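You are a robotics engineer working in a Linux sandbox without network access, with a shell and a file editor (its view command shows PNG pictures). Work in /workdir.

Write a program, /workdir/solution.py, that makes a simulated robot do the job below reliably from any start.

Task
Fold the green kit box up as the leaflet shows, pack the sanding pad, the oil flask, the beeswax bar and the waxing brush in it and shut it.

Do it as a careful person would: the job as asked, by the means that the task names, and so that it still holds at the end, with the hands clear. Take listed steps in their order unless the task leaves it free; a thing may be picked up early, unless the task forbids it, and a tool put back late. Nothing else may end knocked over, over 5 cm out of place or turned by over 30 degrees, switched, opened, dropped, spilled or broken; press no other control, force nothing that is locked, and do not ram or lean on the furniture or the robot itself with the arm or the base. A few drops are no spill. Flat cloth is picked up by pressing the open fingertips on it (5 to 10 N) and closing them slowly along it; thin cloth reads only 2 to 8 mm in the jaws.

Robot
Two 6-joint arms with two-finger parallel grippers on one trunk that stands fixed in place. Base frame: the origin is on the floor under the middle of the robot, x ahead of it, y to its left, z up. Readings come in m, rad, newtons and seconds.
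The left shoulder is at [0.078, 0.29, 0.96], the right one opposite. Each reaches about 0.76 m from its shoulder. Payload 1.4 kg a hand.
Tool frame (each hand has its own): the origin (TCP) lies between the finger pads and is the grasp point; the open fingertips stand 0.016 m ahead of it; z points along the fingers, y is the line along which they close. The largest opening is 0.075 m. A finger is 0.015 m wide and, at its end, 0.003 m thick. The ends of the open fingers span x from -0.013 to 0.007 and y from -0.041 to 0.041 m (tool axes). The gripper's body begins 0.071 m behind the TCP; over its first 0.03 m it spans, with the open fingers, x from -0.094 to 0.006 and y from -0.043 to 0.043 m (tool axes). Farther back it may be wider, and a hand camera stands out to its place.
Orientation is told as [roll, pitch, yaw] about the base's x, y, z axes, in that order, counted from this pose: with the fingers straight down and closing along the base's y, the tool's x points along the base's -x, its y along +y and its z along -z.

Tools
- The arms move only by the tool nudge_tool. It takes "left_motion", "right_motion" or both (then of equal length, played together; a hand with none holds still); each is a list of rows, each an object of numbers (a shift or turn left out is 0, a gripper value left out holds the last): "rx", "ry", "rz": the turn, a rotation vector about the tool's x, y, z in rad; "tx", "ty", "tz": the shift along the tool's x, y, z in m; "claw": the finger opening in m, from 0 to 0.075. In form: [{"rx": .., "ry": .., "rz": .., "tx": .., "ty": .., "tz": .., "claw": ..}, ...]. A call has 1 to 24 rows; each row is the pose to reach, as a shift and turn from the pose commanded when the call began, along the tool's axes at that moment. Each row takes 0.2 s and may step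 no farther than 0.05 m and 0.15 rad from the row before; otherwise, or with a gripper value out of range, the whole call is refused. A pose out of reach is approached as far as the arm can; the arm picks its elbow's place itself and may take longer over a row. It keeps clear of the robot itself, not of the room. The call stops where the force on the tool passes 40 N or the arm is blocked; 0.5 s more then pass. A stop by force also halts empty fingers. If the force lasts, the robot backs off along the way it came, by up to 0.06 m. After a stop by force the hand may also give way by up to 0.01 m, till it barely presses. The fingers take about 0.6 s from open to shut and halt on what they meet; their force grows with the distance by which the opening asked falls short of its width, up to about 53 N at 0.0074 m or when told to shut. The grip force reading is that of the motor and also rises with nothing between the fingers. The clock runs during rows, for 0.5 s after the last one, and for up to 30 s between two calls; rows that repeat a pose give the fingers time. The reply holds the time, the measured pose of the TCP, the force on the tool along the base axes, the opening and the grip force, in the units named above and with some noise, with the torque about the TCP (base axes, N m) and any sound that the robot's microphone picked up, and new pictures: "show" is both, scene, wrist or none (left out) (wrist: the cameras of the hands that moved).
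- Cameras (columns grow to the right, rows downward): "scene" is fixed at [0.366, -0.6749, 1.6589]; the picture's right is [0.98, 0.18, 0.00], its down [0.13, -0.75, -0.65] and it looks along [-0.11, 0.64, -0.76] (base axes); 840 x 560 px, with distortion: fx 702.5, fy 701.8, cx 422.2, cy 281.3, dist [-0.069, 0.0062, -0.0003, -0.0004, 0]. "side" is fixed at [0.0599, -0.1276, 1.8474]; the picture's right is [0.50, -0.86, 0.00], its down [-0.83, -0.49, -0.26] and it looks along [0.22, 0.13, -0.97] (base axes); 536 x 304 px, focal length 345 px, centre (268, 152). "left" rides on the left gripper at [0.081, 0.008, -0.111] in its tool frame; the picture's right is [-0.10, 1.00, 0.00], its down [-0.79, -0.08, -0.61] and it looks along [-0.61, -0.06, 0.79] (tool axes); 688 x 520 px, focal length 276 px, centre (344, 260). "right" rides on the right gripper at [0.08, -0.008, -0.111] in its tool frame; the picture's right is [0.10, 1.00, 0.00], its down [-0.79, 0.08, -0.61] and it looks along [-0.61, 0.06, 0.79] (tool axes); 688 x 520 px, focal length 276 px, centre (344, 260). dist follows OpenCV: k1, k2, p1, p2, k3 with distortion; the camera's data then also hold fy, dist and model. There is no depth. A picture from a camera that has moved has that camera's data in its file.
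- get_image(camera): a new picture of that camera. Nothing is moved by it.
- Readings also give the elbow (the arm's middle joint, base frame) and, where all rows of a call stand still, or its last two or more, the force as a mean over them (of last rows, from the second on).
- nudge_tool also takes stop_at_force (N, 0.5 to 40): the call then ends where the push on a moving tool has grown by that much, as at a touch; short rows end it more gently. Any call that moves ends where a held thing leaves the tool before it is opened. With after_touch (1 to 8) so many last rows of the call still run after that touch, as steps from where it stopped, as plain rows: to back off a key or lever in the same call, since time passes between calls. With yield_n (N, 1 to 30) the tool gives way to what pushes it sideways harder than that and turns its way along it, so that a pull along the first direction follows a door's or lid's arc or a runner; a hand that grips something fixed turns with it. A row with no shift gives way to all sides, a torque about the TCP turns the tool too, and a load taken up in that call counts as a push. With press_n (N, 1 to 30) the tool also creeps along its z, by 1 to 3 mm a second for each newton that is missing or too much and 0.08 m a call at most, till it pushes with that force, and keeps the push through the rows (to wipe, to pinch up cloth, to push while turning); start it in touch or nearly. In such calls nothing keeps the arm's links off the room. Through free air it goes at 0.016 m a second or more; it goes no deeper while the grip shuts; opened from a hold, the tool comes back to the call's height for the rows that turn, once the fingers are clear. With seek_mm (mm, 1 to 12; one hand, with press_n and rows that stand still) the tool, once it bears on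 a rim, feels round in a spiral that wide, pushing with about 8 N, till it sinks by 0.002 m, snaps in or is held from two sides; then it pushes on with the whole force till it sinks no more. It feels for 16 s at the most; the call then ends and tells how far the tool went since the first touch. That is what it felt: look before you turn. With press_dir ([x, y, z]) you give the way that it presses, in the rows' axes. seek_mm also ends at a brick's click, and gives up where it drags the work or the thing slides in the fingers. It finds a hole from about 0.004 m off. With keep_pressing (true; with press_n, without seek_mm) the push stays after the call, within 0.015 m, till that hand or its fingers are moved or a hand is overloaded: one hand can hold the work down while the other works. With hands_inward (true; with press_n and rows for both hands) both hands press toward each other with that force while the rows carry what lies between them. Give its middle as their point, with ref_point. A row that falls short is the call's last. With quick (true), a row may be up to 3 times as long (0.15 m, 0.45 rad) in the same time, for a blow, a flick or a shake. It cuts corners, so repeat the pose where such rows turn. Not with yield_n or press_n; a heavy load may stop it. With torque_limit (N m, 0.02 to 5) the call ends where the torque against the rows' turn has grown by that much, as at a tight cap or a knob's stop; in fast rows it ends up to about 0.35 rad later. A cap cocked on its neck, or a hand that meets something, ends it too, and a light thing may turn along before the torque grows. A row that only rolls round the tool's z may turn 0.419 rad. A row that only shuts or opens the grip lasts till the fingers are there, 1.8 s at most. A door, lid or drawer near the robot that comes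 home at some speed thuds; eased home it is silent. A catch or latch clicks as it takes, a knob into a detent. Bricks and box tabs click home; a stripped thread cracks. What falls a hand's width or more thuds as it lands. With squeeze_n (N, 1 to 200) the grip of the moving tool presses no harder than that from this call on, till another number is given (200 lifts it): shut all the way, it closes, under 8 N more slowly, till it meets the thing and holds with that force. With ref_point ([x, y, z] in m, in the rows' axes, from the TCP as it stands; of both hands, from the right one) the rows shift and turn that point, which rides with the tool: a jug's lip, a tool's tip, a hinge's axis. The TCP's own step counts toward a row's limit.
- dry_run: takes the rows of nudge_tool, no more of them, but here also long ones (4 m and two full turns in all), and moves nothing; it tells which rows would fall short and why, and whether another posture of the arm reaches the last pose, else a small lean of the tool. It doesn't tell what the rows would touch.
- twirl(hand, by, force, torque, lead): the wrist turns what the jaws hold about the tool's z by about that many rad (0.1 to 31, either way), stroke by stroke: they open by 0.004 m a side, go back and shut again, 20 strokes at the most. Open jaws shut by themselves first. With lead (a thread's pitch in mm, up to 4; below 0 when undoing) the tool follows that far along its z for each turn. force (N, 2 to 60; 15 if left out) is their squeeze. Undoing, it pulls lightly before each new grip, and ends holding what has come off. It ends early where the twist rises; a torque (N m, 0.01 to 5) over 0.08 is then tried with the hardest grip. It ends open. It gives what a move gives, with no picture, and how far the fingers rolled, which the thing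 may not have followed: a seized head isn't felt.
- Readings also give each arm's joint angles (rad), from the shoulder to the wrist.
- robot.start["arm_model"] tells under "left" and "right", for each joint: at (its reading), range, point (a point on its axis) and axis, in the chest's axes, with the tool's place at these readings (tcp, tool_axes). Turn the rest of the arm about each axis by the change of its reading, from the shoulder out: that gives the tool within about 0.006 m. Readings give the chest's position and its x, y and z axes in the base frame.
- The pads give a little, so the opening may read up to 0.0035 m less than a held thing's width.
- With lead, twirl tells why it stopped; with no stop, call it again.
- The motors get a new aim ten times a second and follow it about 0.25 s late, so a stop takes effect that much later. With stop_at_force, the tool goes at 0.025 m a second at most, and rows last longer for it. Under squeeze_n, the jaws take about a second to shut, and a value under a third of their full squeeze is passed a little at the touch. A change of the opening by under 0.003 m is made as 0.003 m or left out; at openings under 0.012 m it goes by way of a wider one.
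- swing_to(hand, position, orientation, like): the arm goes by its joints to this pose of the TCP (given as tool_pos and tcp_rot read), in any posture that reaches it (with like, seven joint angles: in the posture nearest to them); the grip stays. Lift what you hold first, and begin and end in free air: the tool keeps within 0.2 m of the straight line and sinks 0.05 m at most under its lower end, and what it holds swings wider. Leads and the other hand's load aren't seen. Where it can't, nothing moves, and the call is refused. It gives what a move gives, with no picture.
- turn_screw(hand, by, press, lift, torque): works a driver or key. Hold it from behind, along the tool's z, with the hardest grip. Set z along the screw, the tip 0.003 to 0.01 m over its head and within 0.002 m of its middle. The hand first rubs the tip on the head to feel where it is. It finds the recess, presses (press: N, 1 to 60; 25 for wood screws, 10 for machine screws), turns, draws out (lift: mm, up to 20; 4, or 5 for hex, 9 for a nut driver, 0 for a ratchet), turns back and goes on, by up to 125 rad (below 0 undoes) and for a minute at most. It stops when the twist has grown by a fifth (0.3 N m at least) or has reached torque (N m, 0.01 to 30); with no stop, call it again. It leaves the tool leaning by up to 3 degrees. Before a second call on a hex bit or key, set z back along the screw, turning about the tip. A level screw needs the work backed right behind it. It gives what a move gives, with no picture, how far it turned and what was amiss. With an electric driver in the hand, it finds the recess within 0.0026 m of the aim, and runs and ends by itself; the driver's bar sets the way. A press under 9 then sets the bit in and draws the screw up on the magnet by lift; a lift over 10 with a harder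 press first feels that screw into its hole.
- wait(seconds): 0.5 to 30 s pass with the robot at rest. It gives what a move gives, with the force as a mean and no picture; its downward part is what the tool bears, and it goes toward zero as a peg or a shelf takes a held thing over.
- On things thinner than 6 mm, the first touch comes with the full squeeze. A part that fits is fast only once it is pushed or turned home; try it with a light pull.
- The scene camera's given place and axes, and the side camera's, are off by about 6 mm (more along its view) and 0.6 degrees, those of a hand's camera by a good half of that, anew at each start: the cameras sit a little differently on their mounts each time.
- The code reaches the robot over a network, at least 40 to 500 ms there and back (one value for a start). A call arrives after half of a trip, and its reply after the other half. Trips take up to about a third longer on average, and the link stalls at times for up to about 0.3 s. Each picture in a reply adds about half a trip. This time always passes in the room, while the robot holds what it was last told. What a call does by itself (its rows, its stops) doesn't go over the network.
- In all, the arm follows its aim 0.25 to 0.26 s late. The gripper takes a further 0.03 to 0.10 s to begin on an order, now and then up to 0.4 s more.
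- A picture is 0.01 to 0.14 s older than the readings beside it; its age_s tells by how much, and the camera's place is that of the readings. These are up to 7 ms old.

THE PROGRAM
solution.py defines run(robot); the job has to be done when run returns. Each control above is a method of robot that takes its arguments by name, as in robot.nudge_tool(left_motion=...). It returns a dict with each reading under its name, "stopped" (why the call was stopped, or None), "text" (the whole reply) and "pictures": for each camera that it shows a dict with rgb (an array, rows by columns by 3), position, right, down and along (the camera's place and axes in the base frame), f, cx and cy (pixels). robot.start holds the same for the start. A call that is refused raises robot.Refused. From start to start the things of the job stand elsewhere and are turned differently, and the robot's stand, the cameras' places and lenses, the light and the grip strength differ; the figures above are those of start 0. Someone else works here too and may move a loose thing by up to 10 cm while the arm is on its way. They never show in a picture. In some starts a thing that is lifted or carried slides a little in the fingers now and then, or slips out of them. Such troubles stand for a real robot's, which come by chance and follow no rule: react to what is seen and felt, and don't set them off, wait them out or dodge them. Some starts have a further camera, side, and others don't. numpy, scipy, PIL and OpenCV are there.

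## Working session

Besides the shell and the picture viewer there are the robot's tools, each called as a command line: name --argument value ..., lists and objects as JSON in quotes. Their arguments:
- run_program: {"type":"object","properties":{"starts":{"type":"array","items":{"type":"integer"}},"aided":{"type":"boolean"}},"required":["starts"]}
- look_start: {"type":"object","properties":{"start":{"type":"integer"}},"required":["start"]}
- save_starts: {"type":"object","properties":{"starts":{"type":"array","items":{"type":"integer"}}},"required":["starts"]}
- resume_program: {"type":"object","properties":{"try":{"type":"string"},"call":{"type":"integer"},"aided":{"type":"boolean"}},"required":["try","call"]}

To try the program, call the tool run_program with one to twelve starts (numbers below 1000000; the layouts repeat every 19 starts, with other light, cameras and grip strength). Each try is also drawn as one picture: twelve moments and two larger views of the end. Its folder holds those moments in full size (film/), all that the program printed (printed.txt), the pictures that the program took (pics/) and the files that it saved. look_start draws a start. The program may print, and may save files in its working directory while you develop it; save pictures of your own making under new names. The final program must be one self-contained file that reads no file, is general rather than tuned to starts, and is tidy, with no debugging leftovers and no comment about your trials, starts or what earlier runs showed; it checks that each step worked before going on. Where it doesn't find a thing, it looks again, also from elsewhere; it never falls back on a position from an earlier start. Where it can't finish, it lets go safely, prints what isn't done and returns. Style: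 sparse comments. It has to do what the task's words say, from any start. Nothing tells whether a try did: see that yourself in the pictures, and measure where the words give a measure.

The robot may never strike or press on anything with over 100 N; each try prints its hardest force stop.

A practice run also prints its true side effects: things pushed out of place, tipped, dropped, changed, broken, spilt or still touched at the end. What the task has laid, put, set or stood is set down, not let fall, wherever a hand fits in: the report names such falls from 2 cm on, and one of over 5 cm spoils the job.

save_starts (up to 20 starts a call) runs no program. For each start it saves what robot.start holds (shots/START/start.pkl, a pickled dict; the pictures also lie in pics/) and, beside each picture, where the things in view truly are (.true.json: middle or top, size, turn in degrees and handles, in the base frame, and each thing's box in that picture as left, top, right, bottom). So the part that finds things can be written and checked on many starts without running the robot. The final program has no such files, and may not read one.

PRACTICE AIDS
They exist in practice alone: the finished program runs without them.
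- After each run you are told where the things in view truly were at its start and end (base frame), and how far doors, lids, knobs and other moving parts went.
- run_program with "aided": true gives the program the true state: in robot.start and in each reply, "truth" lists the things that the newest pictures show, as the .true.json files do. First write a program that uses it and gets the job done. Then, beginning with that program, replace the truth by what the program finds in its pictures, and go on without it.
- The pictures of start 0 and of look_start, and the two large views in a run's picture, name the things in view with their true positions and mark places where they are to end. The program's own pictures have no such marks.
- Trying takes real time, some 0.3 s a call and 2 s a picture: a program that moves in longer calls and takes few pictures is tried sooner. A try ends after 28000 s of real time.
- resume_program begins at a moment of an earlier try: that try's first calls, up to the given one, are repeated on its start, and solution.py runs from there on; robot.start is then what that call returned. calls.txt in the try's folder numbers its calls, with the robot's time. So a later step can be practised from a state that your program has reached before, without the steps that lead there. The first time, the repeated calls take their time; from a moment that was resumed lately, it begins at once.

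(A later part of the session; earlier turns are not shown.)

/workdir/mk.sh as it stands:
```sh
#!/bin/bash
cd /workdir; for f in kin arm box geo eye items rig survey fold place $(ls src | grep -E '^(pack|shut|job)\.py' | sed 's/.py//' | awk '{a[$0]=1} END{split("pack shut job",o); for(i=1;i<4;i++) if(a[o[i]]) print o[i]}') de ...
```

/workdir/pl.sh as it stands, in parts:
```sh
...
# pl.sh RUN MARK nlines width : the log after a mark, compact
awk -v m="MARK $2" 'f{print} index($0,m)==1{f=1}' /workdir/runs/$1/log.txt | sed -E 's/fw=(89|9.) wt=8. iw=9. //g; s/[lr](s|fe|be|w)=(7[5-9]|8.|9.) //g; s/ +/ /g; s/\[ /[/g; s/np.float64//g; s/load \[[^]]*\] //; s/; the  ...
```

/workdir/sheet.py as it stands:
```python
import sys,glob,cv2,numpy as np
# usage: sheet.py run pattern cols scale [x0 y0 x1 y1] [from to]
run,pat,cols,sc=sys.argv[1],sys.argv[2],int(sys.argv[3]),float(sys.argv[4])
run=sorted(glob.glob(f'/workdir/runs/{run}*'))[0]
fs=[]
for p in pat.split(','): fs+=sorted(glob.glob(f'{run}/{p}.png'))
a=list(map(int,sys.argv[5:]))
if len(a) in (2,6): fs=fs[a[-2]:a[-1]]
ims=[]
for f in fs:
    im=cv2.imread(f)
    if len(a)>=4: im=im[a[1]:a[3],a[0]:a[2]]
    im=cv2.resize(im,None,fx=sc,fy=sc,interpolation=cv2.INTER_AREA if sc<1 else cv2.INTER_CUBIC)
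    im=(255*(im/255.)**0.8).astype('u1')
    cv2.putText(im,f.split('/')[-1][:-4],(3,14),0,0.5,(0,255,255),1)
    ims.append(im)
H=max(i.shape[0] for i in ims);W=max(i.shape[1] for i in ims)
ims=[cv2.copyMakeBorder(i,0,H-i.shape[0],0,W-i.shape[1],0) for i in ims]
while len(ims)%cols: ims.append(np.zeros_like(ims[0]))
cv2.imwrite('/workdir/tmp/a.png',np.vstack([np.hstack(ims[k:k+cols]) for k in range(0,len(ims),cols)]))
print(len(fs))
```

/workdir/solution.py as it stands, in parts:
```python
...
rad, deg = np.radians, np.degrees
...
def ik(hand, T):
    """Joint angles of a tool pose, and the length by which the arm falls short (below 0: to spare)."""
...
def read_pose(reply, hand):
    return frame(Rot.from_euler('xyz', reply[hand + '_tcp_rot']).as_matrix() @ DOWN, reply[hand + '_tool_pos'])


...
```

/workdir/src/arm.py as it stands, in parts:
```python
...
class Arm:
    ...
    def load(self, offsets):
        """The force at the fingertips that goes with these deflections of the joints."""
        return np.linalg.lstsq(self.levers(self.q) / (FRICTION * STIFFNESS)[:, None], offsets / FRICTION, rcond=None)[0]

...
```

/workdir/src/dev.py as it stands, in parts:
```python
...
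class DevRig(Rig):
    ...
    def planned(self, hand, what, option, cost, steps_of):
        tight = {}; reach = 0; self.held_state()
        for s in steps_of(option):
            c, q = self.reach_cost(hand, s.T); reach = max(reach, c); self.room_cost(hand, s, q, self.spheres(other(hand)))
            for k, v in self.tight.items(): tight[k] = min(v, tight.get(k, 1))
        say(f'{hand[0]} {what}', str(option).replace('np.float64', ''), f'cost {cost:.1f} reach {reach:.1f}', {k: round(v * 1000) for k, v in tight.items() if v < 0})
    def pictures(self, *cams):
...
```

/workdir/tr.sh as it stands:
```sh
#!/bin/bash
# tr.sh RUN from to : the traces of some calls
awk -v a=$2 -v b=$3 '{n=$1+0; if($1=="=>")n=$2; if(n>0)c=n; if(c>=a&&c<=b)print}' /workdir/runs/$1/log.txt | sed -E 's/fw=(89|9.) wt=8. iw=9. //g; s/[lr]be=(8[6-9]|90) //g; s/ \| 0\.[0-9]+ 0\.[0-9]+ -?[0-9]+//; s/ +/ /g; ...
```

```bash
cd /workdir; ./tr.sh 045_start37 675 712 170 | sed -E 's/[lr](s|fe|w)=(8.|9.) //g; s/load \[[^]]*\] //'; ./tr.sh 045_start21 440 470 150 | sed -E 's/[lr](s|fe|w)=(8.|9.) //g; s/load \[[^]]*\] //' | head -5; python3 - <<'E'
import pickle
rec,_=pickle.load(open('/workdir/runs/045_start21/record.pkl','rb'))
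print(sorted({t['name'] for r in rec for t in r['reply'].get('truth') or []}))
E
```

```text
 675 l err [-0.1 0.1 -1.6] w 40/-1 g 16 bw=15 fl=52 lbe=78 rbe=83
 676 l err [-0. -0.2 0.2] w 40/-1 g 16 bw=15 fl=52 lbe=78 rbe=83
 677 l err [0.4 0.1 0. ] w 40/-1 g 16 bw=15 fl=52 lbe=78 rbe=83
 678 l err [0.3 1.9 0.7] w 40/-1 g 17 bw=15 fl=52 lbe=78 rbe=83
 678 l err [0.3 1.9 0.7] w 40/50 g 17 bw=15 fl=52 lbe=78 rbe=83
 681 see l pad [1. -1.] 1
r carry beeswax bar (0, 0, 0) [-41. -31.] (0, 25) cost 5.7
 684 see r bar [6. 2.] 1
 685 r err [-1.8 4.2 -0.8] w 56/56 g 0 bw=15 fl=52 lbe=78 rbe=83
 686 r err [-1.1 -2.7 -1.7] w 56/56 g 0 bw=15 fl=52 lbe=78 rbe=83
 687 see r bar [6. 2.] 1
 688 r err [1.3 -1.9 2.5] w 56/56 g 0 bw=15 fl=52 lbe=78 rbe=83
 689 r err [0.5 -1.3 -0.7] w 56/56 g 0 bw=15 fl=52 lbe=78 rbe=83
 690 r err [-3. 2. -2.1] w 56/56 g 0 bw=15 fl=52 lbe=78 rbe=83
 690 r err [-3. 2. -2.1] w 56/56 g 0 bw=15 fl=52 lbe=78 rbe=83
 grip 44 0.1
 694 look right 0.73 [2.2 -0.2 0.2] pose [-4.2 -3.8] -0.5 lbe:84/78
 695 r err [-3.4 -0.5 -2.1] w 34/-1 g 17 bw=15 fl=52 lbe=78 rbe=83
 696 r err [-2.2 -0.7 -2.1] w 34/-1 g 17 bw=15 fl=52 lbe=78 rbe=83
 697 r err [-2.1 0.1 0. ] w 34/-1 g 17 bw=15 fl=52 lbe=78 rbe=83
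 698 r err [2.2 1.2 1.8] w 34/-1 g 17 bw=15 fl=52 lbe=78 rbe=77
 699 r err [3. 4. 3.7] w 34/-1 g 17 bw=14 fl=52 lbe=78 rbe=77
 699 r err [3. 4. 3.7] w 34/44 g 17 bw=14 fl=52 lbe=78 rbe=77
 702 see r bar [2. -5.] 3
r carry oil flask (0, -12, -10) [41. 23.] (0, 25) cost 8.4
 705 see r flask [15. 12.] 2
 706 r err [-1.2 1.2 0.5] w 58/58 g 0 bw=11 fl=52 lbe=78 rbe=73
 707 r err [-0.4 -0.9 0.4] w 58/58 g 0 bw=11 fl=52 lbe=78 rbe=73
 708 see r flask [14. 11.] 1
 709 r err [1.4 -2.4 1.2] w 58/58 g 0 bw=11 fl=52 lbe=78 rbe=73
 710 r err [-1.2 -2. -1.1] w 58/58 g 0 bw=11 fl=52 lbe=78 rbe=73
 711 r err [-2.9 0.1 -3.2] w 58/58 g 1 bw=11 fl=52 lbe=78 rbe=73
 711 r err [-2.9 0.1 -3.2] w 58/58 g 1 bw=11 fl=52 lbe=78 rbe=73
 grip 40 0.1
=> 443 lw=25 lbe=82 rw=10 rbe=84 || m 23 v0 pose [-9.9 2. ] -0.5 
 holder left tip err [-8.4 -0.5 -3.9] F [-3.5 0.9 23.7]
r lift the right wing ((0, 8, 0, 50), None) cost -2.3 reach 0.0 {}
 SWING right None
 447 look right 0.92 [1.4 -0.6 0.2] pose [-10.3 2.9] -0.6 
['beeswax bar', 'duster', 'green kit box', 'green kit box back wall', 'green kit box front wall', 'green kit box inner wall', 'green kit box inside', 'green kit box left back ear', 'green kit box left front ear', 'green kit box left lid wing', 'green kit box left side', 'green kit box lid', 'green kit box lid flap', 'green kit box right back ear', 'green kit box right front ear', 'green kit box right lid wing', 'green kit box right side', 'green kit box wall top', 'leaflet', 'oil flask', 'sanding pad', 'tray', 'waxing brush']
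```

```bash
cd /workdir; cat src/eye.py
```

```text
# ---------------------------------------------------------------- pictures
GREEN = 0.09


def cam_pose(data):
    u, _, v = np.linalg.svd(np.c_[data['right'], data['down'], data['along']])
    return frame(u @ v, data['position'])


class Lens:
    def __init__(self, camera, data):
        self.camera = camera
        self.focal = np.array([data['f'], data.get('fy', data['f'])])
        self.centre = np.array([data['cx'], data['cy']]) - 0.5
        self.dist = np.array(data.get('dist', np.zeros(5)), float)
        self.clear = np.ones(np.shape(data['rgb'])[:2], np.float32)
        if camera in HANDS:
            self.clear[345:, 140:580] = 0

    def project(self, C, pts):
        q = (np.asarray(pts) - C[:3, 3]) @ C[:3, :3]
        x, y = (q[:, :2] / np.maximum(q[:, 2:], 1e-3)).T
        r2, k = np.minimum(x * x + y * y, 2.0), self.dist
        scale = 1 + k[0] * r2 + k[1] * r2 * r2
        return np.c_[x * scale + 2 * k[2] * x * y + k[3] * (r2 + 2 * x * x), y * scale + k[2] * (r2 + 2 * y * y) + 2 * k[3] * x * y] * self.focal + self.centre

    def on_plane(self, C, uv, z):
        flat = cv2.undistortPoints(((np.asarray(uv, float) - self.centre) / self.focal).reshape(-1, 1, 2), np.eye(3), self.dist)[:, 0]
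        rays = np.c_[flat, np.ones(len(flat))] @ C[:3, :3].T
        return C[:3, 3] + rays * ((z - C[2, 3]) / np.minimum(rays[:, 2], -1e-6))[:, None]

    def hide(self, C, spheres, margin):
        depth = (spheres[:, :3] - C[:3, 3]) @ C[:3, 2]
        reach = np.linalg.norm(spheres[:, :3] - C[:3, 3], axis=1)
        for uv, r, d, far in zip(self.project(C, spheres[:, :3]), spheres[:, 3] + margin, depth, reach):
            if d > max(1.2 * r, 0.4 * far):
                cv2.circle(self.clear, tuple(int(a) for a in uv), int(self.focal[0] * r * far / d / np.sqrt(d * d - r * r)) + 1, 0, -1)


class Picture(Lens):
    def __init__(self, camera, data):
        super().__init__(camera, data)
        self.rgb = cv2.GaussianBlur(np.asarray(data['rgb'], np.float32), (0, 0), 0.7)
        red, green, blue = self.rgb.transpose(2, 0, 1)
        self.green = (green - np.maximum(red, 0.85 * blue)) / (cv2.GaussianBlur(green + red, (0, 0), 5) + 10)


def sample(image, uv, outside=0.0):
    return map_coordinates(image, [uv[..., 1], uv[..., 0]], order=1, cval=outside)


# ---------------------------------------------------------------- the box's edges in a picture
NAMES = list(PANELS)
SLOTS = [np.array([(32 * s, 65.5), (32 * s, 69.8), (68.3 * s, 69.8), (68.3 * s, 65.5)]) / 1000 for s in (1, -1)]


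def within(outline, point):
    return cv2.pointPolygonTest(np.float32(outline[:, :2]), (float(point[0]), float(point[1])), False) >= 0


def cut_edges():
    """Points along the card's cut edges, their outward directions (both in their panel's frame) and their panels."""
    flats = [apply(panel.flat, panel.outline) for panel in PANELS.values()]
    found = []
    for index, outline in list(enumerate(flats)) + [(0, np.c_[slot, np.full(4, CARD / 2)]) for slot in SLOTS]:
        own, hole = inv(PANELS[NAMES[index]].flat), outline is not flats[index]
        for a, b in zip(outline, np.roll(outline, -1, 0)):
            length = np.linalg.norm(b - a)
            out = np.cross(b - a, EZ) / length
            out *= -1 if within(outline, (a + b) / 2 + 0.0005 * out) != hole else 1
            for t in np.linspace(0.004, length - 0.004, int(length / 0.006)):
                p = a + (b - a) * t / length
                tab = NAMES[index] == 'inner wall' and out[1] > 0.9 and 0.031 < abs(p[0]) < 0.069
                if hole or not (tab or any(within(flat, p + 0.0012 * out) for flat in flats)):
                    found.append((apply(own, p), own[:3, :3] @ out, index))
    return map(np.array, zip(*found))


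def lineage(name):
    return [] if name is None else lineage(PANELS[name].parent) + [name]


EDGE_AT, EDGE_OUT, EDGE_PANEL = cut_edges()
CARRIES = np.array([[hinge in lineage(name) for hinge in NAMES[1:]] for name in NAMES])
SOLIDS = [np.vstack([panel.outline + EZ * s * CARD / 3 for s in (1, -1)]) for panel in PANELS.values()]
HULLS = [ConvexHull(panel.outline[:, :2]).equations for panel in PANELS.values()]


def first_hit(box, eye, pts, owner):
    """How far along the rays to the points (1: at the point) they meet a panel other than their own."""
    hit = np.full(len(pts), np.inf)
    for index, F in enumerate(box.frames.values()):
        start, rays = (eye - F[:3, 3]) @ F[:3, :3], (pts - eye) @ F[:3, :3]
        t = (np.sign(start[2]) * CARD / 3 - start[2]) / (rays[:, 2] + 1e-12)
        inside = ((start[:2] + t[:, None] * rays[:, :2]) @ HULLS[index][:, :2].T + HULLS[index][:, 2]).max(1) < 0
        hit = np.where(inside & (t > 0) & (owner != index), np.minimum(hit, t), hit)
    return hit


def visible_edges(picture, C, box, panels=None):
    """Where green card should end in the picture: the points, their pixels, the outward directions there, and their panels."""
    pick = np.isin(EDGE_PANEL, [NAMES.index(name) for name in panels or NAMES])
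    owner, eye = EDGE_PANEL[pick], C[:3, 3]
    F = np.array(list(box.frames.values()))[owner]
    pts = np.einsum('nij,nj->ni', F[:, :3, :3], EDGE_AT[pick]) + F[:, :3, 3]
    out = np.einsum('nij,nj->ni', F[:, :3, :3], EDGE_OUT[pick])
    face = F[:, :3, 2] * np.sign(((eye - pts) * F[:, :3, 2]).sum(1))[:, None]
    pts += face * CARD / 2
    uv = picture.project(C, pts)
    along = picture.project(C, pts + 0.001 * np.cross(out, face)) - uv
    across = np.c_[along[:, 1], -along[:, 0]] / (np.linalg.norm(along, axis=1)[:, None] + 1e-9)
    per_mm = ((picture.project(C, pts + 0.001 * out) - uv) * across).sum(1)
    across *= np.sign(per_mm)[:, None]
    cut = ((picture.project(C, pts - CARD * face) - uv) * across).sum(1)
    step = out * np.minimum(0.002 / (np.abs(per_mm) + 1e-9), 0.01)[:, None]
    seen = (first_hit(box, eye, pts - step, owner) > 1) & (np.abs(per_mm) > 0.2) & (np.linalg.norm(along, axis=1) > 0.15)
    seen &= (first_hit(box, eye, pts + step, owner) > np.where(cut > 1.3, 1, 99)) & ((pts - eye) @ C[:3, 2] > 0.03)
    seen &= (sample(picture.clear, uv + 4 * across) > 0.99) & (sample(picture.clear, uv - 4 * across) > 0.99)
    return pts[seen], uv[seen], across[seen], owner[seen]


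def find_edges(picture, uv, across, reach):
    """The offset from each pixel, within its reach, at which the green ends; NaN where it doesn't."""
    offsets = np.arange(-int(np.max(reach, initial=0)) - 2.5, int(np.max(reach, initial=0)) + 3, 0.5)
    at = uv[:, None] + offsets[:, None] * across[:, None]
    green = sample(picture.green, at)
    drop = (green[:, :-4] - green[:, 4:]) * (green[:, :-4] > GREEN / 2) * (green[:, 4:] < 0.7 * green[:, :-4]) * (sample(picture.clear, at[:, 4:]) > 0.99)
    share = np.abs(offsets[2:-2]) / (np.reshape(reach, (-1, 1)) + 0.5)
    best = np.clip((np.minimum(drop, 0.12 + 0.1 * drop) * (1 - 0.5 * share) * (share <= 1)).argmax(1), 3, len(offsets) - 8)
    rows = np.arange(len(uv))[:, None]
    peak = (green[:, :-4] - green[:, 4:])[rows, best[:, None] + np.arange(-3, 4)].clip(1e-3) ** 3
    offset = offsets[2:-2][best] + peak @ np.arange(-1.5, 2, 0.5) / peak.sum(1)
    return np.where(drop[rows[:, 0], best] > 0.05, offset, np.nan)


def support(picture, box):
    """By how much the picture bears out a box of this shape."""
    C = box.pose @ picture.view
    pts, uv, across, _ = visible_edges(picture, C, box)
    spread = 0.7 + 0.0015 * picture.focal[0] / ((pts - C[:3, 3]) @ C[:3, 2])
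    miss = find_edges(picture, uv, across, 2 * spread + 1)
    return (np.nan_to_num(np.exp(-0.5 * (miss / spread) ** 2)) - 0.35).sum()


def coverage(picture, box):
    """The green area that the box's shape takes up in the picture, less the area that it takes up without green."""
    C, mask = box.pose @ picture.view, np.zeros(picture.green.shape, np.uint8)
    for F, solid in zip(box.frames.values(), SOLIDS):
        pts = apply(F, solid)
        if ((pts - C[:3, 3]) @ C[:3, 2]).min() > 0.01:
            cv2.fillConvexPoly(mask, cv2.convexHull(np.int32(8 * picture.project(C, pts))), 1, shift=3)
    return cv2.mean(picture.greenness, mask)[0] * cv2.countNonZero(mask) * (np.linalg.norm(box.pose[:3, 3] - C[:3, 3]) / picture.focal[0]) ** 2


def edge_slopes(picture, C, box, pts, across, owner, tipped):
    """How the edges shift in the picture with the camera's pose, the box's pose and its folds."""
    q = (pts - C[:3, 3]) @ C[:3, :3]
    own = np.c_[across, -(across * q[:, :2]).sum(1) / q[:, 2]] * picture.focal[0] / q[:, 2:]
    world = own @ C[:3, :3].T
    F = np.array(list(box.frames.values()))[1:]
    folds = -np.einsum('nhi,hi->nh', np.cross(pts[:, None] - F[:, :3, 3], world[:, None]), F[:, :3, 1]) * (CARRIES[owner] * 1 - tipped * (np.array(NAMES[1:]) == 'back wall')) * rad(1)
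    return np.c_[np.cross(own, q), -own, world[:, :2], np.cross(pts - box.pose[:3, 3], world)[:, 2], folds]


def fingertip(picture, uv):
    """The pixel of a fingertip that stands out against the green near uv, or None."""
    zoom, half = 4, 16
    grid = np.stack(np.meshgrid(*2 * [np.arange(-half, half, 1 / zoom)]), -1) + uv
    green = sample(picture.green, grid)
    around = np.median(green[:6 * zoom])
    count, parts = cv2.connectedComponents(np.uint8(green < (around + np.percentile(green[-3 * zoom:], 10)) / 2))
    if around < GREEN or count != 2 or not parts[-1].any() or parts[0].any() or parts[:half * zoom, [0, -1]].any():
        return None
    top = parts.any(1).argmax()
    return np.array([grid[top:top + 2 * zoom][parts[top:top + 2 * zoom] > 0][:, 0].mean(), grid[top, 0, 1]])


def twist(v):
    return frame(expm(v[:3]), v[3:6])


def box_at(v, tipped):
    """Tipped: the lid lies on the table, and what the back wall's crease has kept lifts the tray."""
    pose, angles = frame(expm(EZ * v[2]), (v[0], v[1], TABLE)), dict(zip(NAMES, np.r_[0, v[3:]]))
    return Box(pose @ LINKS['back wall'] @ bend(-angles['back wall'] * tipped) @ inv(LINKS['back wall']), angles)


class Sight:
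    """One running estimate of both arms' calibration, the fixed cameras' mounts, and the box's pose and folds."""
    PARTS = {'left': slice(0, 22), 'right': slice(22, 44), 'scene': slice(44, 50), 'side': slice(50, 56)}
    BOX = 56
    tipped = False

    def __init__(self, arms, pictures):
        self.arms = arms
        self.mounts = {name: cam_pose(data) for name, data in pictures.items() if name not in HANDS}
        self.lenses = {hand: Lens(hand, pictures[hand]) for hand in HANDS}
        self.x = np.r_[PRIOR_MEAN, PRIOR_MEAN, np.zeros(12 + 2 + len(NAMES))]
        self.cov = np.diag(np.r_[PRIOR_SD, PRIOR_SD, ([0.008] * 3 + [0.006, 0.006, 0.012]) * 2, 0.02, 0.02, 0.06, np.full(len(NAMES) - 1, 0.1)] ** 2)
        self.known = None, None
        for hand in HANDS:
            arms[hand].x = self.x[self.PARTS[hand]]

    @property
    def box(self):
        key = np.r_[self.x[self.BOX:], self.tipped]
        if not np.array_equal(self.known[0], key):
            self.known = key, box_at(key[:-1], self.tipped)
        return self.known[1]

    def expect(self, angles, doubt=3.0):
        for name, angle in angles.items():
            i = self.BOX + 2 + NAMES.index(name)
            self.x[i], self.cov[i], self.cov[:, i] = angle, 0, 0
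            self.cov[i, i] = doubt ** 2

    def doubt(self, names, by):
        i = [self.BOX + 2 + NAMES.index(name) for name in names]
        self.cov[i, i] += by ** 2

    def loosen(self, shift):
        self.cov[self.BOX:self.BOX + 3, self.BOX:self.BOX + 3] += np.diag([1, 1, 50]) * shift ** 2

    def drift(self, hand):
        """A new posture brings errors of its own."""
        i = self.PARTS[hand].start + np.arange(10, 16)
        self.cov[i, i] += np.repeat([0.0006, 0.0005], 3) ** 2

    def camera(self, name, x=None):
        x = (self.x if x is None else x)[self.PARTS[name]]
        if name not in HANDS:
            return self.mounts[name] @ twist(x)
        arm = self.arms[name]
        return arm.true_pose(arm.q, arm.lag, x) @ arm.camera_mount(x)

    def slopes(self, name, measure):
        base = measure(self.x)
        out = np.zeros((len(base), len(self.x)))
        for i in np.arange(len(self.x))[self.PARTS[name]]:
            out[:, i] = (measure(self.x + 1e-5 * (np.arange(len(self.x)) == i)) - base) / 1e-5
        return out

    def prepare(self, name, data):
        picture, C = Picture(name, data), self.camera(name)
        for hand, arm in self.arms.items():
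            spheres = arm_spheres(hand, arm.pose, arm.width, arm.q)
            picture.hide(C, spheres[SETBACK < 0.1] if hand == name else spheres, 0.005 if hand == name else 0.015)
        picture.greenness = np.clip(2 * picture.green / GREEN - 1, -1, 1) * picture.clear
        picture.shake = 0.4 + 0.4 * np.linalg.norm(self.arms[name].strain) if name in HANDS else 0.05
        return picture

    def see_fingers(self, picture):
        arm = self.arms[picture.camera]
        for side in (1, -1) if arm.width > 0.03 else (0,) if arm.width < 0.001 else ():
            def pixel(x):
                return picture.project(arm.camera_mount(x[self.PARTS[arm.hand]]), [APEX + [0, side * (arm.width / 2 + APEX_Y), 0]])[0]
            uv = fingertip(picture, pixel(self.x))
            if uv is not None:
                H, miss = self.slopes(arm.hand, pixel), uv - pixel(self.x)
                weight = np.linalg.inv(H @ self.cov @ H.T + np.eye(2))
                if miss @ weight @ miss < 14:
                    self.x += self.cov @ H.T @ weight @ miss
                    self.cov -= self.cov @ H.T @ weight @ H @ self.cov

    def fit(self, picture, panels=None, commit=True):
        """Lays the box's edges onto the picture; where most of them are found there, the estimate takes that up."""
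        C0 = self.camera(picture.camera)

        def offset(x):
            D = inv(C0) @ self.camera(picture.camera, x)
            return np.r_[logm(D[:3, :3]), D[:3, 3]]
        H = np.vstack([self.slopes(picture.camera, offset), np.eye(len(self.x))[self.BOX:]])
        prior = H @ self.cov @ H.T
        prior[:6, :6] += np.diag(np.repeat([0.004, 0.001], 3) * picture.shake) ** 2
        z, info = np.zeros(len(H)), np.linalg.inv(prior)
        for scale in 3 * 0.62 ** np.arange(8):
            C, box = C0 @ twist(z), box_at(self.x[self.BOX:] + z[6:], self.tipped)
            pts, uv, across, owner = visible_edges(picture, C, box, panels)
            if len(pts) < 15:
                return 0.0
            J = edge_slopes(picture, C, box, pts, across, owner, self.tipped)
            reach = np.clip(scale * np.sqrt(((J @ prior) * J).sum(1)), 3, 60)
            miss = find_edges(picture, uv, across, reach)
            ok = np.isfinite(miss)
            noise = 1.0 + 0.0005 * picture.focal[0] / ((pts[ok] - C[:3, 3]) @ C[:3, 2])
            goal = miss[ok] + J[ok] @ z
            for width in (0.6, 0.3, 0.2):
                weight = 1 / (noise ** 2 + (0.3 * reach[ok]) ** 2) / (1 + ((goal - J[ok] @ z) / (width * reach[ok] + 0.5 * noise)) ** 2) ** 2
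                cov = np.linalg.inv(info + (J[ok].T * weight) @ J[ok])
                z = cov @ (J[ok].T * weight) @ goal
        found = (np.abs(goal - J[ok] @ z) < noise).sum() / len(pts)
        picture.view = inv(box_at(self.x[self.BOX:] + z[6:], self.tipped).pose) @ C0 @ twist(z)
        if found > 0.6 and commit:
            gain = self.cov @ H.T @ info
            self.x += gain @ z
            self.cov -= gain @ (prior - cov) @ gain.T
            self.cov = (self.cov + self.cov.T) / 2
        return found

    def aligned(self, pictures, names):
        """The pictures in which the box is found by the panels that these folds don't move."""
        still = [name for name in NAMES if not set(names) & set(lineage(name))]
        return [picture for picture in pictures if self.fit(picture, still, commit=False) > 0.6]

    def decide(self, pictures, guesses, judge):
        """Takes up the guess at some folds that the pictures bear out best, and tells by how much it beats any that is unlike it."""
        box = self.box
        angles = np.array([list(guess.values()) for guess in guesses])
        scores = np.array([sum(judge(picture, box.folded(guess)) for picture in pictures) for guess in guesses])
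        best = np.argmax(scores - np.minimum(2, np.abs(angles - [box.angles[name] for name in guesses[0]]).sum(1) / 15))
        self.expect(guesses[best], 2.5)
        return scores[best] - scores[np.abs((angles - angles[best]).sum(1)) > 10].max()

    def locate(self, pictures):
        """Searches the whole table for the box, folded as it is thought to be."""
        cell, pad = 0.005, 70
        xs, ys = np.arange(-pad, 110 + pad) * cell + 0.15, np.arange(-pad, 170 + pad) * cell - 0.3
        box = self.box.moved(np.eye(4))
        pts = np.vstack([apply(box.frames[name], [(x, y, 0) for x in np.arange(p.low[0] + 0.004, p.high[0], 0.02) for y in np.arange(p.low[1] + 0.004, p.high[1], 0.02)
                                                 if within(p.outline, (x, y))]) for name, p in PANELS.items()])
        level = np.round(pts[:, 2] / 0.015).astype(int)
        layers = {}
        for k in set(level):
            grid = np.stack(np.meshgrid(xs, ys, [TABLE + CARD + 0.015 * k], indexing='ij'), -1).reshape(-1, 3)
            votes = [sample(np.clip(picture.green / GREEN - 1, -1, 0.5) * picture.clear, picture.project(C, grid)) * (0.4 if picture.camera in HANDS else 1)
                     for picture, C in pictures]
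            layers[k] = sum(votes).reshape(len(xs), len(ys))
        best = (-np.inf,)
        for yaw in rad(np.arange(0, 360, 3)):
            cells = np.round(pts @ expm(EZ * yaw).T / cell).astype(int) + pad
            score = sum(layers[k][i:i + 110, j:j + 170] for k, (i, j, _) in zip(level, cells))
            i, j = np.unravel_index(score.argmax(), score.shape)
            best = max(best, (score[i, j], xs[pad + i], ys[pad + j], yaw))
        self.x[self.BOX:self.BOX + 3] = best[1:]
        self.loosen(0.012)


APEX, APEX_Y = np.array([0.004, 0, TIP_Z]), 0.0024
```

```bash
cd /workdir; awk '/MARK frontears/{f=1} f' runs/045_start26/log.txt | sed -E 's/ +/ /g; s/\[ /[/g; s/np.float64//g; s/; the commanded.*//; s/\.([] ])/\1/g; s/ \| 0\.[0-9]+ 0\.[0-9]+ -?[0-9]+//; s/\.[0-9]([] ])/\1/g' | awk '!/^ [0-9]+ [lr] /{print; next} {n++; if(n%2==0) print}' | head -52 | cut -c1-175
```

```text
MARK frontears 283 t 492 iw=19 ls=81 lfe=85 rs=84 rfe=85 rbe=-10
 288 look right 0.63 [-1 -0 0] pose [-21 6] 0 wt:5/0 iw:14/19
 STOPPED stopped in row 3 (right hand): the force on the tool passed its limit at 40 N (the readings are from after the stop)
 STOP call 290 right rows 6 q [48 66 55 30 -25 -40 ] last [48 73 59 35 -21 -39]
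SETBACK stopped in row 3 (right hand): the force on the tool passed its limit at 40 N (the readings are from after the stop)
 SWING left None
 SWING right None
=> 302 iw=19 ls=81 lfe=85 rs=83 rfe=85 rbe=-10 || m 11 v1 pose [-21 5] 0 wt:7/0 iw:14/19 
 305 look right 0.62 [-0 0 0] pose [-21 5] 0 wt:7/0 iw:14/19
 306 r err [-3 1 -1] load [0 -0 1 ] w 0/-1 g 0 iw=19 ls=81 lfe=85 rs=83 rfe=85 rbe=-10
 holder right tip err [-7 -3 -6] load [0 -0 -13 ] F [1 1 17]
l fold the front wall (((0.055), -15, 0, 0, 28, 19), ('base', (0, -0.05), -86, 38, 180)) cost 3 reach 0 {'box': -2}
 309 look left 0.84 [0 0 0] pose [-21 5] 0 wt:7/0 iw:15/19
 311 l err [-0 -0 -0] load [0 0 0] w 0/-1 g 42 iw=19 ls=81 lfe=85 rs=83 rfe=85 rbe=-10
 313 l err [1 -1 1 ] load [-0 0 1] w 0/-1 g 42 iw=19 ls=81 lfe=85 rs=83 rfe=85 rbe=-10
 315 l fw:2 wt:10 iw:17 err [-0 -3 1] load [-0 -5 0] w 0/0 g 42 wt=4 iw=30 ls=81 lfe=85 rs=83 rfe=85 rbe=-10
 317 l fw:9 wt:15 iw:23 err [0 -4 -0] load [-0 -3 0] w 0/0 g 42 fw=4 wt=9 iw=40 ls=81 lfe=85 rs=83 rfe=85 rbe=-10
 319 l fw:9 wt:22 iw:34 err [0 2 -0] load [-0 -3 0] w 0/0 g 42 fw=9 wt=11 iw=42 ls=81 lfe=85 rs=83 rfe=85 rbe=-10
 321 l fw:8 wt:26 iw:39 err [0 2 0] load [-0 -3 -0] w 0/0 g 42 fw=9 wt=12 iw=49 ls=81 lfe=85 rs=83 rfe=85 rbe=-10
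 323 l fw:26 wt:27 iw:39 err [0 0 -0] load [-0 -2 -0] w 0/0 g 42 fw=24 wt=13 iw=55 ls=81 lfe=85 rs=83 rfe=85 rbe=-10
 325 l fw:43 wt:26 iw:39 err [-0 3 -1] load [-0 -2 -0] w 8/7 g 0 fw=42 wt=12 iw=54 ls=81 lfe=85 rs=83 rfe=85 rbe=-10
 327 l fw:61 wt:26 iw:40 err [-0 3 -0] load [-0 -2 -2] w 37/37 g 0 fw=60 wt=11 iw=53 ls=81 lfe=85 rs=83 rfe=85 rbe=-10
 329 l fw:79 wt:26 iw:40 err [-0 0 -0] load [-0 -0 -1] w 48/47 g 0 fw=79 wt=11 iw=54 ls=80 lfe=87 rs=83 rfe=88 rbe=-10
 331 l fw:86 wt:28 iw:49 err [-0 -0 0] load [-0 0 -2] w 54/53 g 1 fw=89 wt=12 iw=58 ls=80 lfe=89 rs=83 rfe=89 rbe=-10
 333 l fw:87 wt:29 iw:65 err [-0 0 -1] load [-0 1 -2] w 54/53 g 1 fw=89 wt=12 iw=80 ls=80 lfe=89 rs=83 rfe=89 rbe=-10
 335 l fw:87 wt:34 iw:77 err [-0 1 1] load [-0 1 -4] w 46/46 g 1 fw=89 wt=11 iw=94 ls=80 lfe=91 rs=83 rfe=89 rbe=-10
 337 l fw:88 wt:41 iw:88 err [-0 -1 3] load [-0 0 -7] w 38/39 g 4 fw=90 wt=11 iw=109 ls=82 lfe=91 rs=83 rfe=91 rbe=-10
 STOPPED stopped in row 1 (left hand): the held thing left the tool
 STOP call 338 left rows 1 q [-0 26 118 31 9 -4] last [-0 28 120 29 6 -4]
 341 l fw:88 wt:52 iw:94 err [-1 -1 0] load [0 1 -7] w 31/31 g 10 fw=90 wt=20 iw=118 ls=84 lfe=90 rs=85 rfe=90 rbe=-10
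 STOPPED stopped in row 1 (left hand): the held thing left the tool
 STOP call 342 left rows 1 q [-3 27 118 31 2 -7] last [-3 29 118 28 1 -7]
 345 l fw:89 wt:71 iw:92 err [-1 -2 0] load [0 0 -3] w 23/23 g 2 fw=90 wt=34 iw=123 ls=87 lfe=90 rs=87 rfe=90 rbe=-10
 STOPPED stopped in row 1 (left hand): the held thing left the tool
 STOP call 347 left rows 1 q [-6 29 117 31 -5 -10] last [-6 31 117 29 -8 -10]
 STOPPED stopped in row 1 (left hand): the held thing left the tool
 STOP call 348 right rows 3 q [48 65 58 26 -26 -39] last [48 73 59 34 -21 -40 ]
SETBACK stopped in row 1 (left hand): the held thing left the tool
 SWING left None
 SWING right None
=> 360 fw=52 wt=26 iw=73 ls=81 lfe=85 rs=85 rfe=85 rbe=-10 || m 5 v1 pose [-21 6] 0 
 363 look right 0.69 [-0 -0 0] pose [-22 6] 0 
 364 r err [-1 1 1] load [0 -0 0] w 0/-1 g 0 fw=52 wt=26 iw=73 ls=81 lfe=85 rs=85 rfe=85 rbe=-10
 holder right tip err [-7 -2 -5] load [0 -0 -13] F [-0 -0 16]
l fold the front wall (((0.055), -5, 0, 0, 28, 22), ('base', (0, -0.05), -85, 38, 180)) cost 4 reach 0 {'box': -6}
 367 look left 0.98 [-0 0 0] pose [-21 6] 0 
 369 l err [-1 -2 -0] load [-0 0 1] w 50/-1 g 0 fw=52 wt=26 iw=73 ls=81 lfe=85 rs=85 rfe=85 rbe=-10
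 371 l err [0 0 0] load [-0 0 1] w 50/-1 g 0 fw=52 wt=26 iw=73 ls=81 lfe=85 rs=85 rfe=85 rbe=-10
 373 l fw:59 err [-1 0 -3] load [-0 0 1] w 50/49 g 0 fw=57 wt=27 iw=77 ls=81 lfe=85 rs=85 rfe=85 rbe=-10
 375 l fw:76 wt:29 iw:72 err [-1 4 -2] load [0 -0 -0] w 50/51 g 0 fw=67 wt=28 iw=79 ls=81 lfe=92 rs=85 rfe=86 rbe=-10
 377 l fw:87 wt:32 err [-0 0 -0] load [0 0 -1] w 50/49 g 0 fw=83 wt=28 iw=79 ls=87 lfe=116 rs=84 rfe=88 rbe=-10
 379 l fw:88 wt:39 iw:84 err [-0 -2 5] load [0 0 -7] w 42/41 g 11 fw=91 wt=23 iw=85 ls=92 lfe=125 rs=84 rfe=93 rbe=-10
```

```bash
cd /workdir; awk '/MARK wings/{f=1} f' runs/045_start30/log.txt | sed -E 's/fw=(89|9.) wt=8. iw=9. //g; s/[lr](s|fe|be|w)=(7[5-9]|8.|9.) //g; s/ +/ /g; s/\[ /[/g; s/np.float64//g; s/; the commanded.*//; s/\.([] ])/\1/g; s/load \[[^]]*\] //' | awk '!/^ [0-9]+ [lr] /{print; next} {n++; if(n%3==0) print}' | head -40 | cut -c1-150; grep -c "fold the front wall" runs/04[45]*/log.txt | tr '\n' ' ' | sed 's/runs.//g; s/.log.txt//g'; python3 sheet.py 045_start30 'film/0[89]*,film/1*' 2 0.8
```

```text
MARK wings 578 t 1080.4 bw=26 fl=6 | 0.414 0.201 178 tilt 26
 holder left tip err [-1 2.7 -4 ] F [-2.2 0.9 18.2]
r lift the flap ((-0.048, -15, 180, 36), None) cost 0.8 reach 0.0 {'arm': -5}
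 580 look right 0.88 [0 2.4 -2.2] bw:23/26
 583 r err [0.3 -0.5 0.2] w 65/-1 g 0 bw=26 fl=6 | 0.414 0.201 178 tilt 26
 586 r fl:27 err [-0.6 -0.3 -2.5] w 54/58 g 6 bw=26 fl=25 | 0.414 0.201 178 tilt 26
=> 591 bw=26 fl=15 | 0.415 0.201 178 tilt 26 || m 10 v0 
 holder left tip err [-1.1 2.4 -4 ] F [-1.4 0.5 18.9]
r fold the flap ((0, -15, 0, 180), None) cost -2.6 reach 0.0 {}
 593 look right 0.88 [-2 0.1 -0.6] 
 595 r err [1.9 1 1.3] w 0/-1 g 42 bw=26 fl=15 | 0.415 0.201 178 tilt 26
 598 r err [-0.1 1.3 -0.6] w 0/0 g 42 bw=26 fl=14 | 0.415 0.201 178 tilt 26
 601 r fl:42 err [-0.1 -1.7 -0.8] w 0/0 g 42 bw=26 fl=35 | 0.415 0.201 178 tilt 26
 604 r fl:67 err [-0.1 -1.2 2 ] w 0/0 g 42 bw=26 fl=62 | 0.415 0.201 178 tilt 26
 607 r fl:92 err [-0 7.2 0.8] w 0/0 g 42 bw=26 fl=98 | 0.415 0.201 178 tilt 26
=> 613 bw=26 fl=54 | 0.415 0.201 178 tilt 26 || m 13 v0 
 SWING left None
 SWING right None
TROUBLE the box is not to be seen
END 645 1189.6 bw=32 fl=54 | 0.383 0.056 -167 tilt 32
044_start0:0 044_start1:5 044_start10:4 044_start11:6 044_start15:6 044_start16:0 044_start17:3 044_start18:0 044_start2:3 044_start3:2 044_start5:2 044_start7:2 045_start19:1 045_start20:1 045_start21:1 045_start23:1 045_start25:1 045_start26:5 045_start27:1 045_start29:1 045_start30:1 045_start35:1 045_start36:1 045_start37:1 4
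```

View /workdir/tmp/a.png

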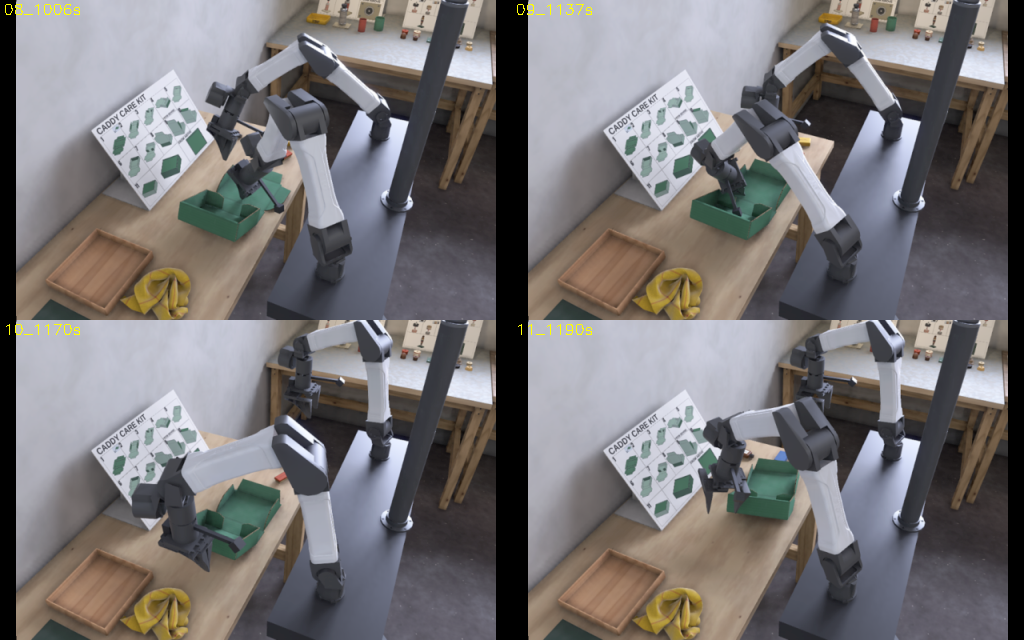

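```bash
cd /workdir; for f in $(grep -l " tuck " runs/*/log.txt runs/*/printed.txt 2>/dev/null); do echo "$f $(grep -h 'shut the lid' $f | head -1 | cut -c1-60)"; awk '/ tuck /{f=1} f' $f | grep -E "^   [0-9]+ [lr] " | head -24 | tail -6 | sed -E 's/fw=(89|9.) //; s/[lr](s|fe)=(8.|9.) //g; s/load \[[^]]*\] //; s/ +/ /g; s/w [0-9]+\/-?[0-9]+ g [0-9]+//; s/\|.*//; s/err \[[^]]*\]//' | cut -c1-120; done; ./tr.sh 045_start30 1 1000 | grep -A16 "raise the back" | sed -E 's/[lr](s|fe|be)=(8.|9.) //g; s/load \[[^]]*\] //' | tail -9 | cut -c1-110;  ./tr.sh 045_start35 1 1000 | grep -A16 "raise the back" | sed -E 's/[lr](s|fe|be)=(8.|9.) //g; s/load \[[^]]*\] //' | tail -9 | cut -c1-110
```

```text
runs/038_start15/log.txt r shut the lid ((0, 50, 0, 180, 0.085), ('wall top', (0.0035
 576 r li:72   wt=84 iw=95 bw=90 li=58 fl=140 lw=91 lbe=90 rw=91 rbe=90 
 577 l li:74 fl:100   wt=84 iw=95 bw=90 li=60 fl=139 lw=91 lbe=90 rw=91 rbe=90 
 577 r li:74   wt=84 iw=95 bw=90 li=60 fl=139 lw=91 lbe=90 rw=91 rbe=90 
 578 l li:76 fl:99   wt=84 iw=95 bw=90 li=64 fl=138 lw=91 lbe=90 rw=91 rbe=90 
 578 r li:76   wt=84 iw=95 bw=90 li=64 fl=138 lw=91 lbe=90 rw=91 rbe=90 
 582 l li:76 fl:99   wt=84 iw=95 bw=90 li=71 fl=68 lw=91 lbe=90 rw=91 rbe=90 
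runs/039_start15/log.txt r shut the lid ((0, 50, -15, 180, 45, 0), ('wall top', (0.00
 575 l bw:87 li:77 fl:99   wt=84 iw=95 bw=90 li=76 fl=101 lw=91 lbe=90 rw=91 rbe=90 
 575 r bw:87 li:77   wt=84 iw=95 bw=90 li=76 fl=101 lw=91 lbe=90 rw=91 rbe=90 
 579 l bw:87 li:77 fl:99   wt=84 iw=95 bw=90 li=76 fl=98 lw=91 lbe=90 rw=91 rbe=90 
 580 r bw:87 li:93   wt=84 iw=95 bw=90 li=92 fl=88 lw=91 lbe=90 rw=91 rbe=90 
 581 r bw:87 li:95   wt=84 iw=95 bw=90 li=93 fl=87 lw=91 lbe=90 rw=91 rbe=90 
 584 r bw:87 li:95   wt=84 iw=95 bw=90 li=93 fl=87 lw=91 lbe=90 rw=91 rbe=90 
runs/045_start25/log.txt r shut the lid ((-0.025, 50, -30, 180, 45, 20), ('wall top',
 1051 l bw:87 li:69 fl:97   wt=86 iw=93 bw=85 li=73 fl=97 lw=88 lbe=89 rw=89 rbe=89 
 1052 l bw:87 li:71 fl:101   wt=86 iw=93 bw=86 li=74 fl=101 lw=88 lbe=89 rw=89 rbe=89 
 1053 l bw:87 li:74 fl:100   wt=86 iw=93 bw=86 li=76 fl=102 lw=88 lbe=89 rw=89 rbe=89 
 1054 l bw:87 li:77 fl:99   wt=86 iw=93 bw=86 li=78 fl=99 lw=88 lbe=89 rw=89 rbe=89 
 1056 r bw:87 li:93   wt=86 iw=93 bw=86 li=78 fl=94 lw=88 lbe=89 rw=89 rbe=89 
 1057 r   wt=86 iw=93 bw=86 li=78 fl=94 lw=88 lbe=89 rw=89 rbe=89 
runs/045_start36/log.txt l shut the lid ((0, 50, 15, 0, 45, 0), ('wall top', (0.0035,
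 865 r bw:87 li:70 fl:97   wt=86 iw=93 bw=86 li=71 fl=99 lw=90 lbe=89 rw=93 rbe=90 
 866 r bw:87 li:71 fl:101   wt=86 iw=93 bw=86 li=74 fl=100 lw=90 lbe=89 rw=93 rbe=90 
 867 r bw:87 li:74 fl:100   wt=86 iw=93 bw=86 li=77 fl=93 lw=90 lbe=89 rw=92 rbe=90 
 868 r bw:87 li:77 fl:99   wt=86 iw=93 bw=86 li=80 fl=94 lw=90 lbe=89 rw=92 rbe=90 
 870 l bw:87 li:93   wt=86 iw=94 bw=88 li=94 fl=86 lw=90 lbe=90 rw=92 rbe=90 
 871 l   wt=85 iw=94 bw=88 li=95 fl=85 lw=90 lbe=90 rw=92 rbe=90 
runs/045_start37/log.txt r shut the lid ((0, 50, -15, 180, 45, 20), ('wall top', (0.0
 741 r   wt=85 iw=94 bw=12 fl=53 lw=87 lbe=78 rw=91 rbe=73 
 742 r bw:55   wt=85 iw=94 bw=16 li=56 fl=52 lw=87 lbe=78 rw=91 rbe=73 
 743 r bw:80   wt=85 iw=94 bw=14 li=88 fl=52 lw=87 lbe=78 rw=91 rbe=73 
 744 r bw:90 li:10   wt=85 iw=94 bw=14 li=90 fl=82 lw=87 lbe=78 rw=91 rbe=76 
 745 r li:30   wt=85 iw=94 bw=21 li=87 fl=118 lw=87 lbe=100 rw=90 rbe=76 
 746 r li:43   wt=85 iw=94 bw=21 li=87 fl=120 lw=87 lbe=101 rw=90 rbe=76 
 481 r bw:3 fl:34 err [-3. 2.6 1.5] w 5/6 g 2 bw=3 fl=23 lw=21 rw=14 rfe=90
 482 r bw:20 li:4 fl:26 err [-3. -1.9 -2.5] w 5/6 g 0 bw=14 fl=20 lw=21 rw=14 rfe=90
 483 r bw:60 li:4 fl:5 err [-2.5 -9. -4.2] w 2/6 g 18 bw=52 fl=8 lw=21 rw=14 rfe=90
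 SWING right None
SETBACK the right hand fell short of a pose
 SWING right None
 SWING left None
=> 499 bw=24 fl=6 lw=20 rw=14 || m 11 v1 pose [-6.2 4.8] -0.4 fl:10/6 
MARK back 499 t 947.6 bw=24 fl=6 lw=20 rw=14 rfe=90
 455 r bw:3 fl:34 err [-1.6 0.1 2.4] w 6/6 g 1 bw=4 li=2 fl=23 lw=16 rw=22 tilt 1
 456 r bw:20 li:4 fl:26 err [-2.3 -1.9 -0.1] w 5/6 g 0 bw=15 li=11 fl=22 lw=16 rw=22 tilt
 457 r bw:60 li:4 fl:12 err [0.1 -9.7 1.3] w 3/6 g 17 bw=50 li=12 fl=16 lw=16 rw=22 tilt 1
 SWING right None
 459 r bw:90 li:4 fl:0 err [4.6 -29.8 8.6] w 2/6 g 17 bw=76 li=8 fl=8 lw=16 rw=22 tilt 1
 460 r bw:20 li:4 fl:26 err [-4. 1. 1.2] w 5/6 g 1 bw=24 fl=20 lw=16 rw=22 rbe=85
 461 r bw:0 fl:36 err [-3.5 -0.3 -0.4] w 6/6 g 3 bw=2 li=-2 fl=26 lw=16 rw=22 rbe=85
=> 465 bw=17 fl=19 lw=16 rw=22 || m 12 v0 pose [-15. -3.6] 0.6 
MARK back 465 t 821.5 bw=17 fl=19 lw=16 rw=22 rbe=85
```

```bash
cd /workdir; ./mk.sh p1; python3 - <<'E'
import pickle,numpy as np
import solution as S
rec,_=pickle.load(open('/workdir/runs/045_start25/record.pkl','rb'))
for r in rec:
    if 1053<=r['call']<=1059:
        R=r['reply']
        print(r['call'],list(r['rows']),'F',R['right_wrist_force'],'q',S.deg(S.ik('right',S.read_pose(R,'right'))[0]),'cmd',S.deg(S.ik('right',r['rows']['right'][-1][0])[0]) if 'right' in r['rows'] else '', [l[:100] for l in R['text'].split('\n') if 'reach' in l or 'short' in l])
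E
```

```text
1053 ['left', 'right'] F [-0.9, -5.1, 11.6] q [58.3 73.1 28.3 42.1  8.4 44.7] cmd [59.3 79.3 29.3 46.3  7.  44.7] []
1054 ['left', 'right'] F [-3.3, -8.3, 13.3] q [58.4 73.8 26.9 42.9  9.  44.7] cmd [59.2 80.1 28.7 46.5  7.3 44.7] []
1055 ['left'] F [-2.9, -7.1, 12.6] q [58.5 73.7 27.2 42.6  9.  44.5] cmd  []
1056 ['right'] F [-1.7, -0.3, 21.9] q [58.1 74.2 26.7 42.7  9.1 44.1] cmd [58.  82.8 30.6 44.9  9.1 44.2] []
1057 ['right'] F [-3.7, -5.5, 19.2] q [58.4 73.7 27.8 41.9  9.8 44. ] cmd [58.2 82.1 31.3 44.5  9.5 43.8] []
1058 ['right'] F [3.1, 7.3, -1.5] q [58.2 74.4 20.3 50.3  8.4 45.3] cmd [58.3 76.  15.5 52.7  8.1 45.7] []
1059 ['left'] F [4.3, 6.9, -0.6] q [58.3 73.3 22.8 49.   8.3 45.3] cmd  []
```

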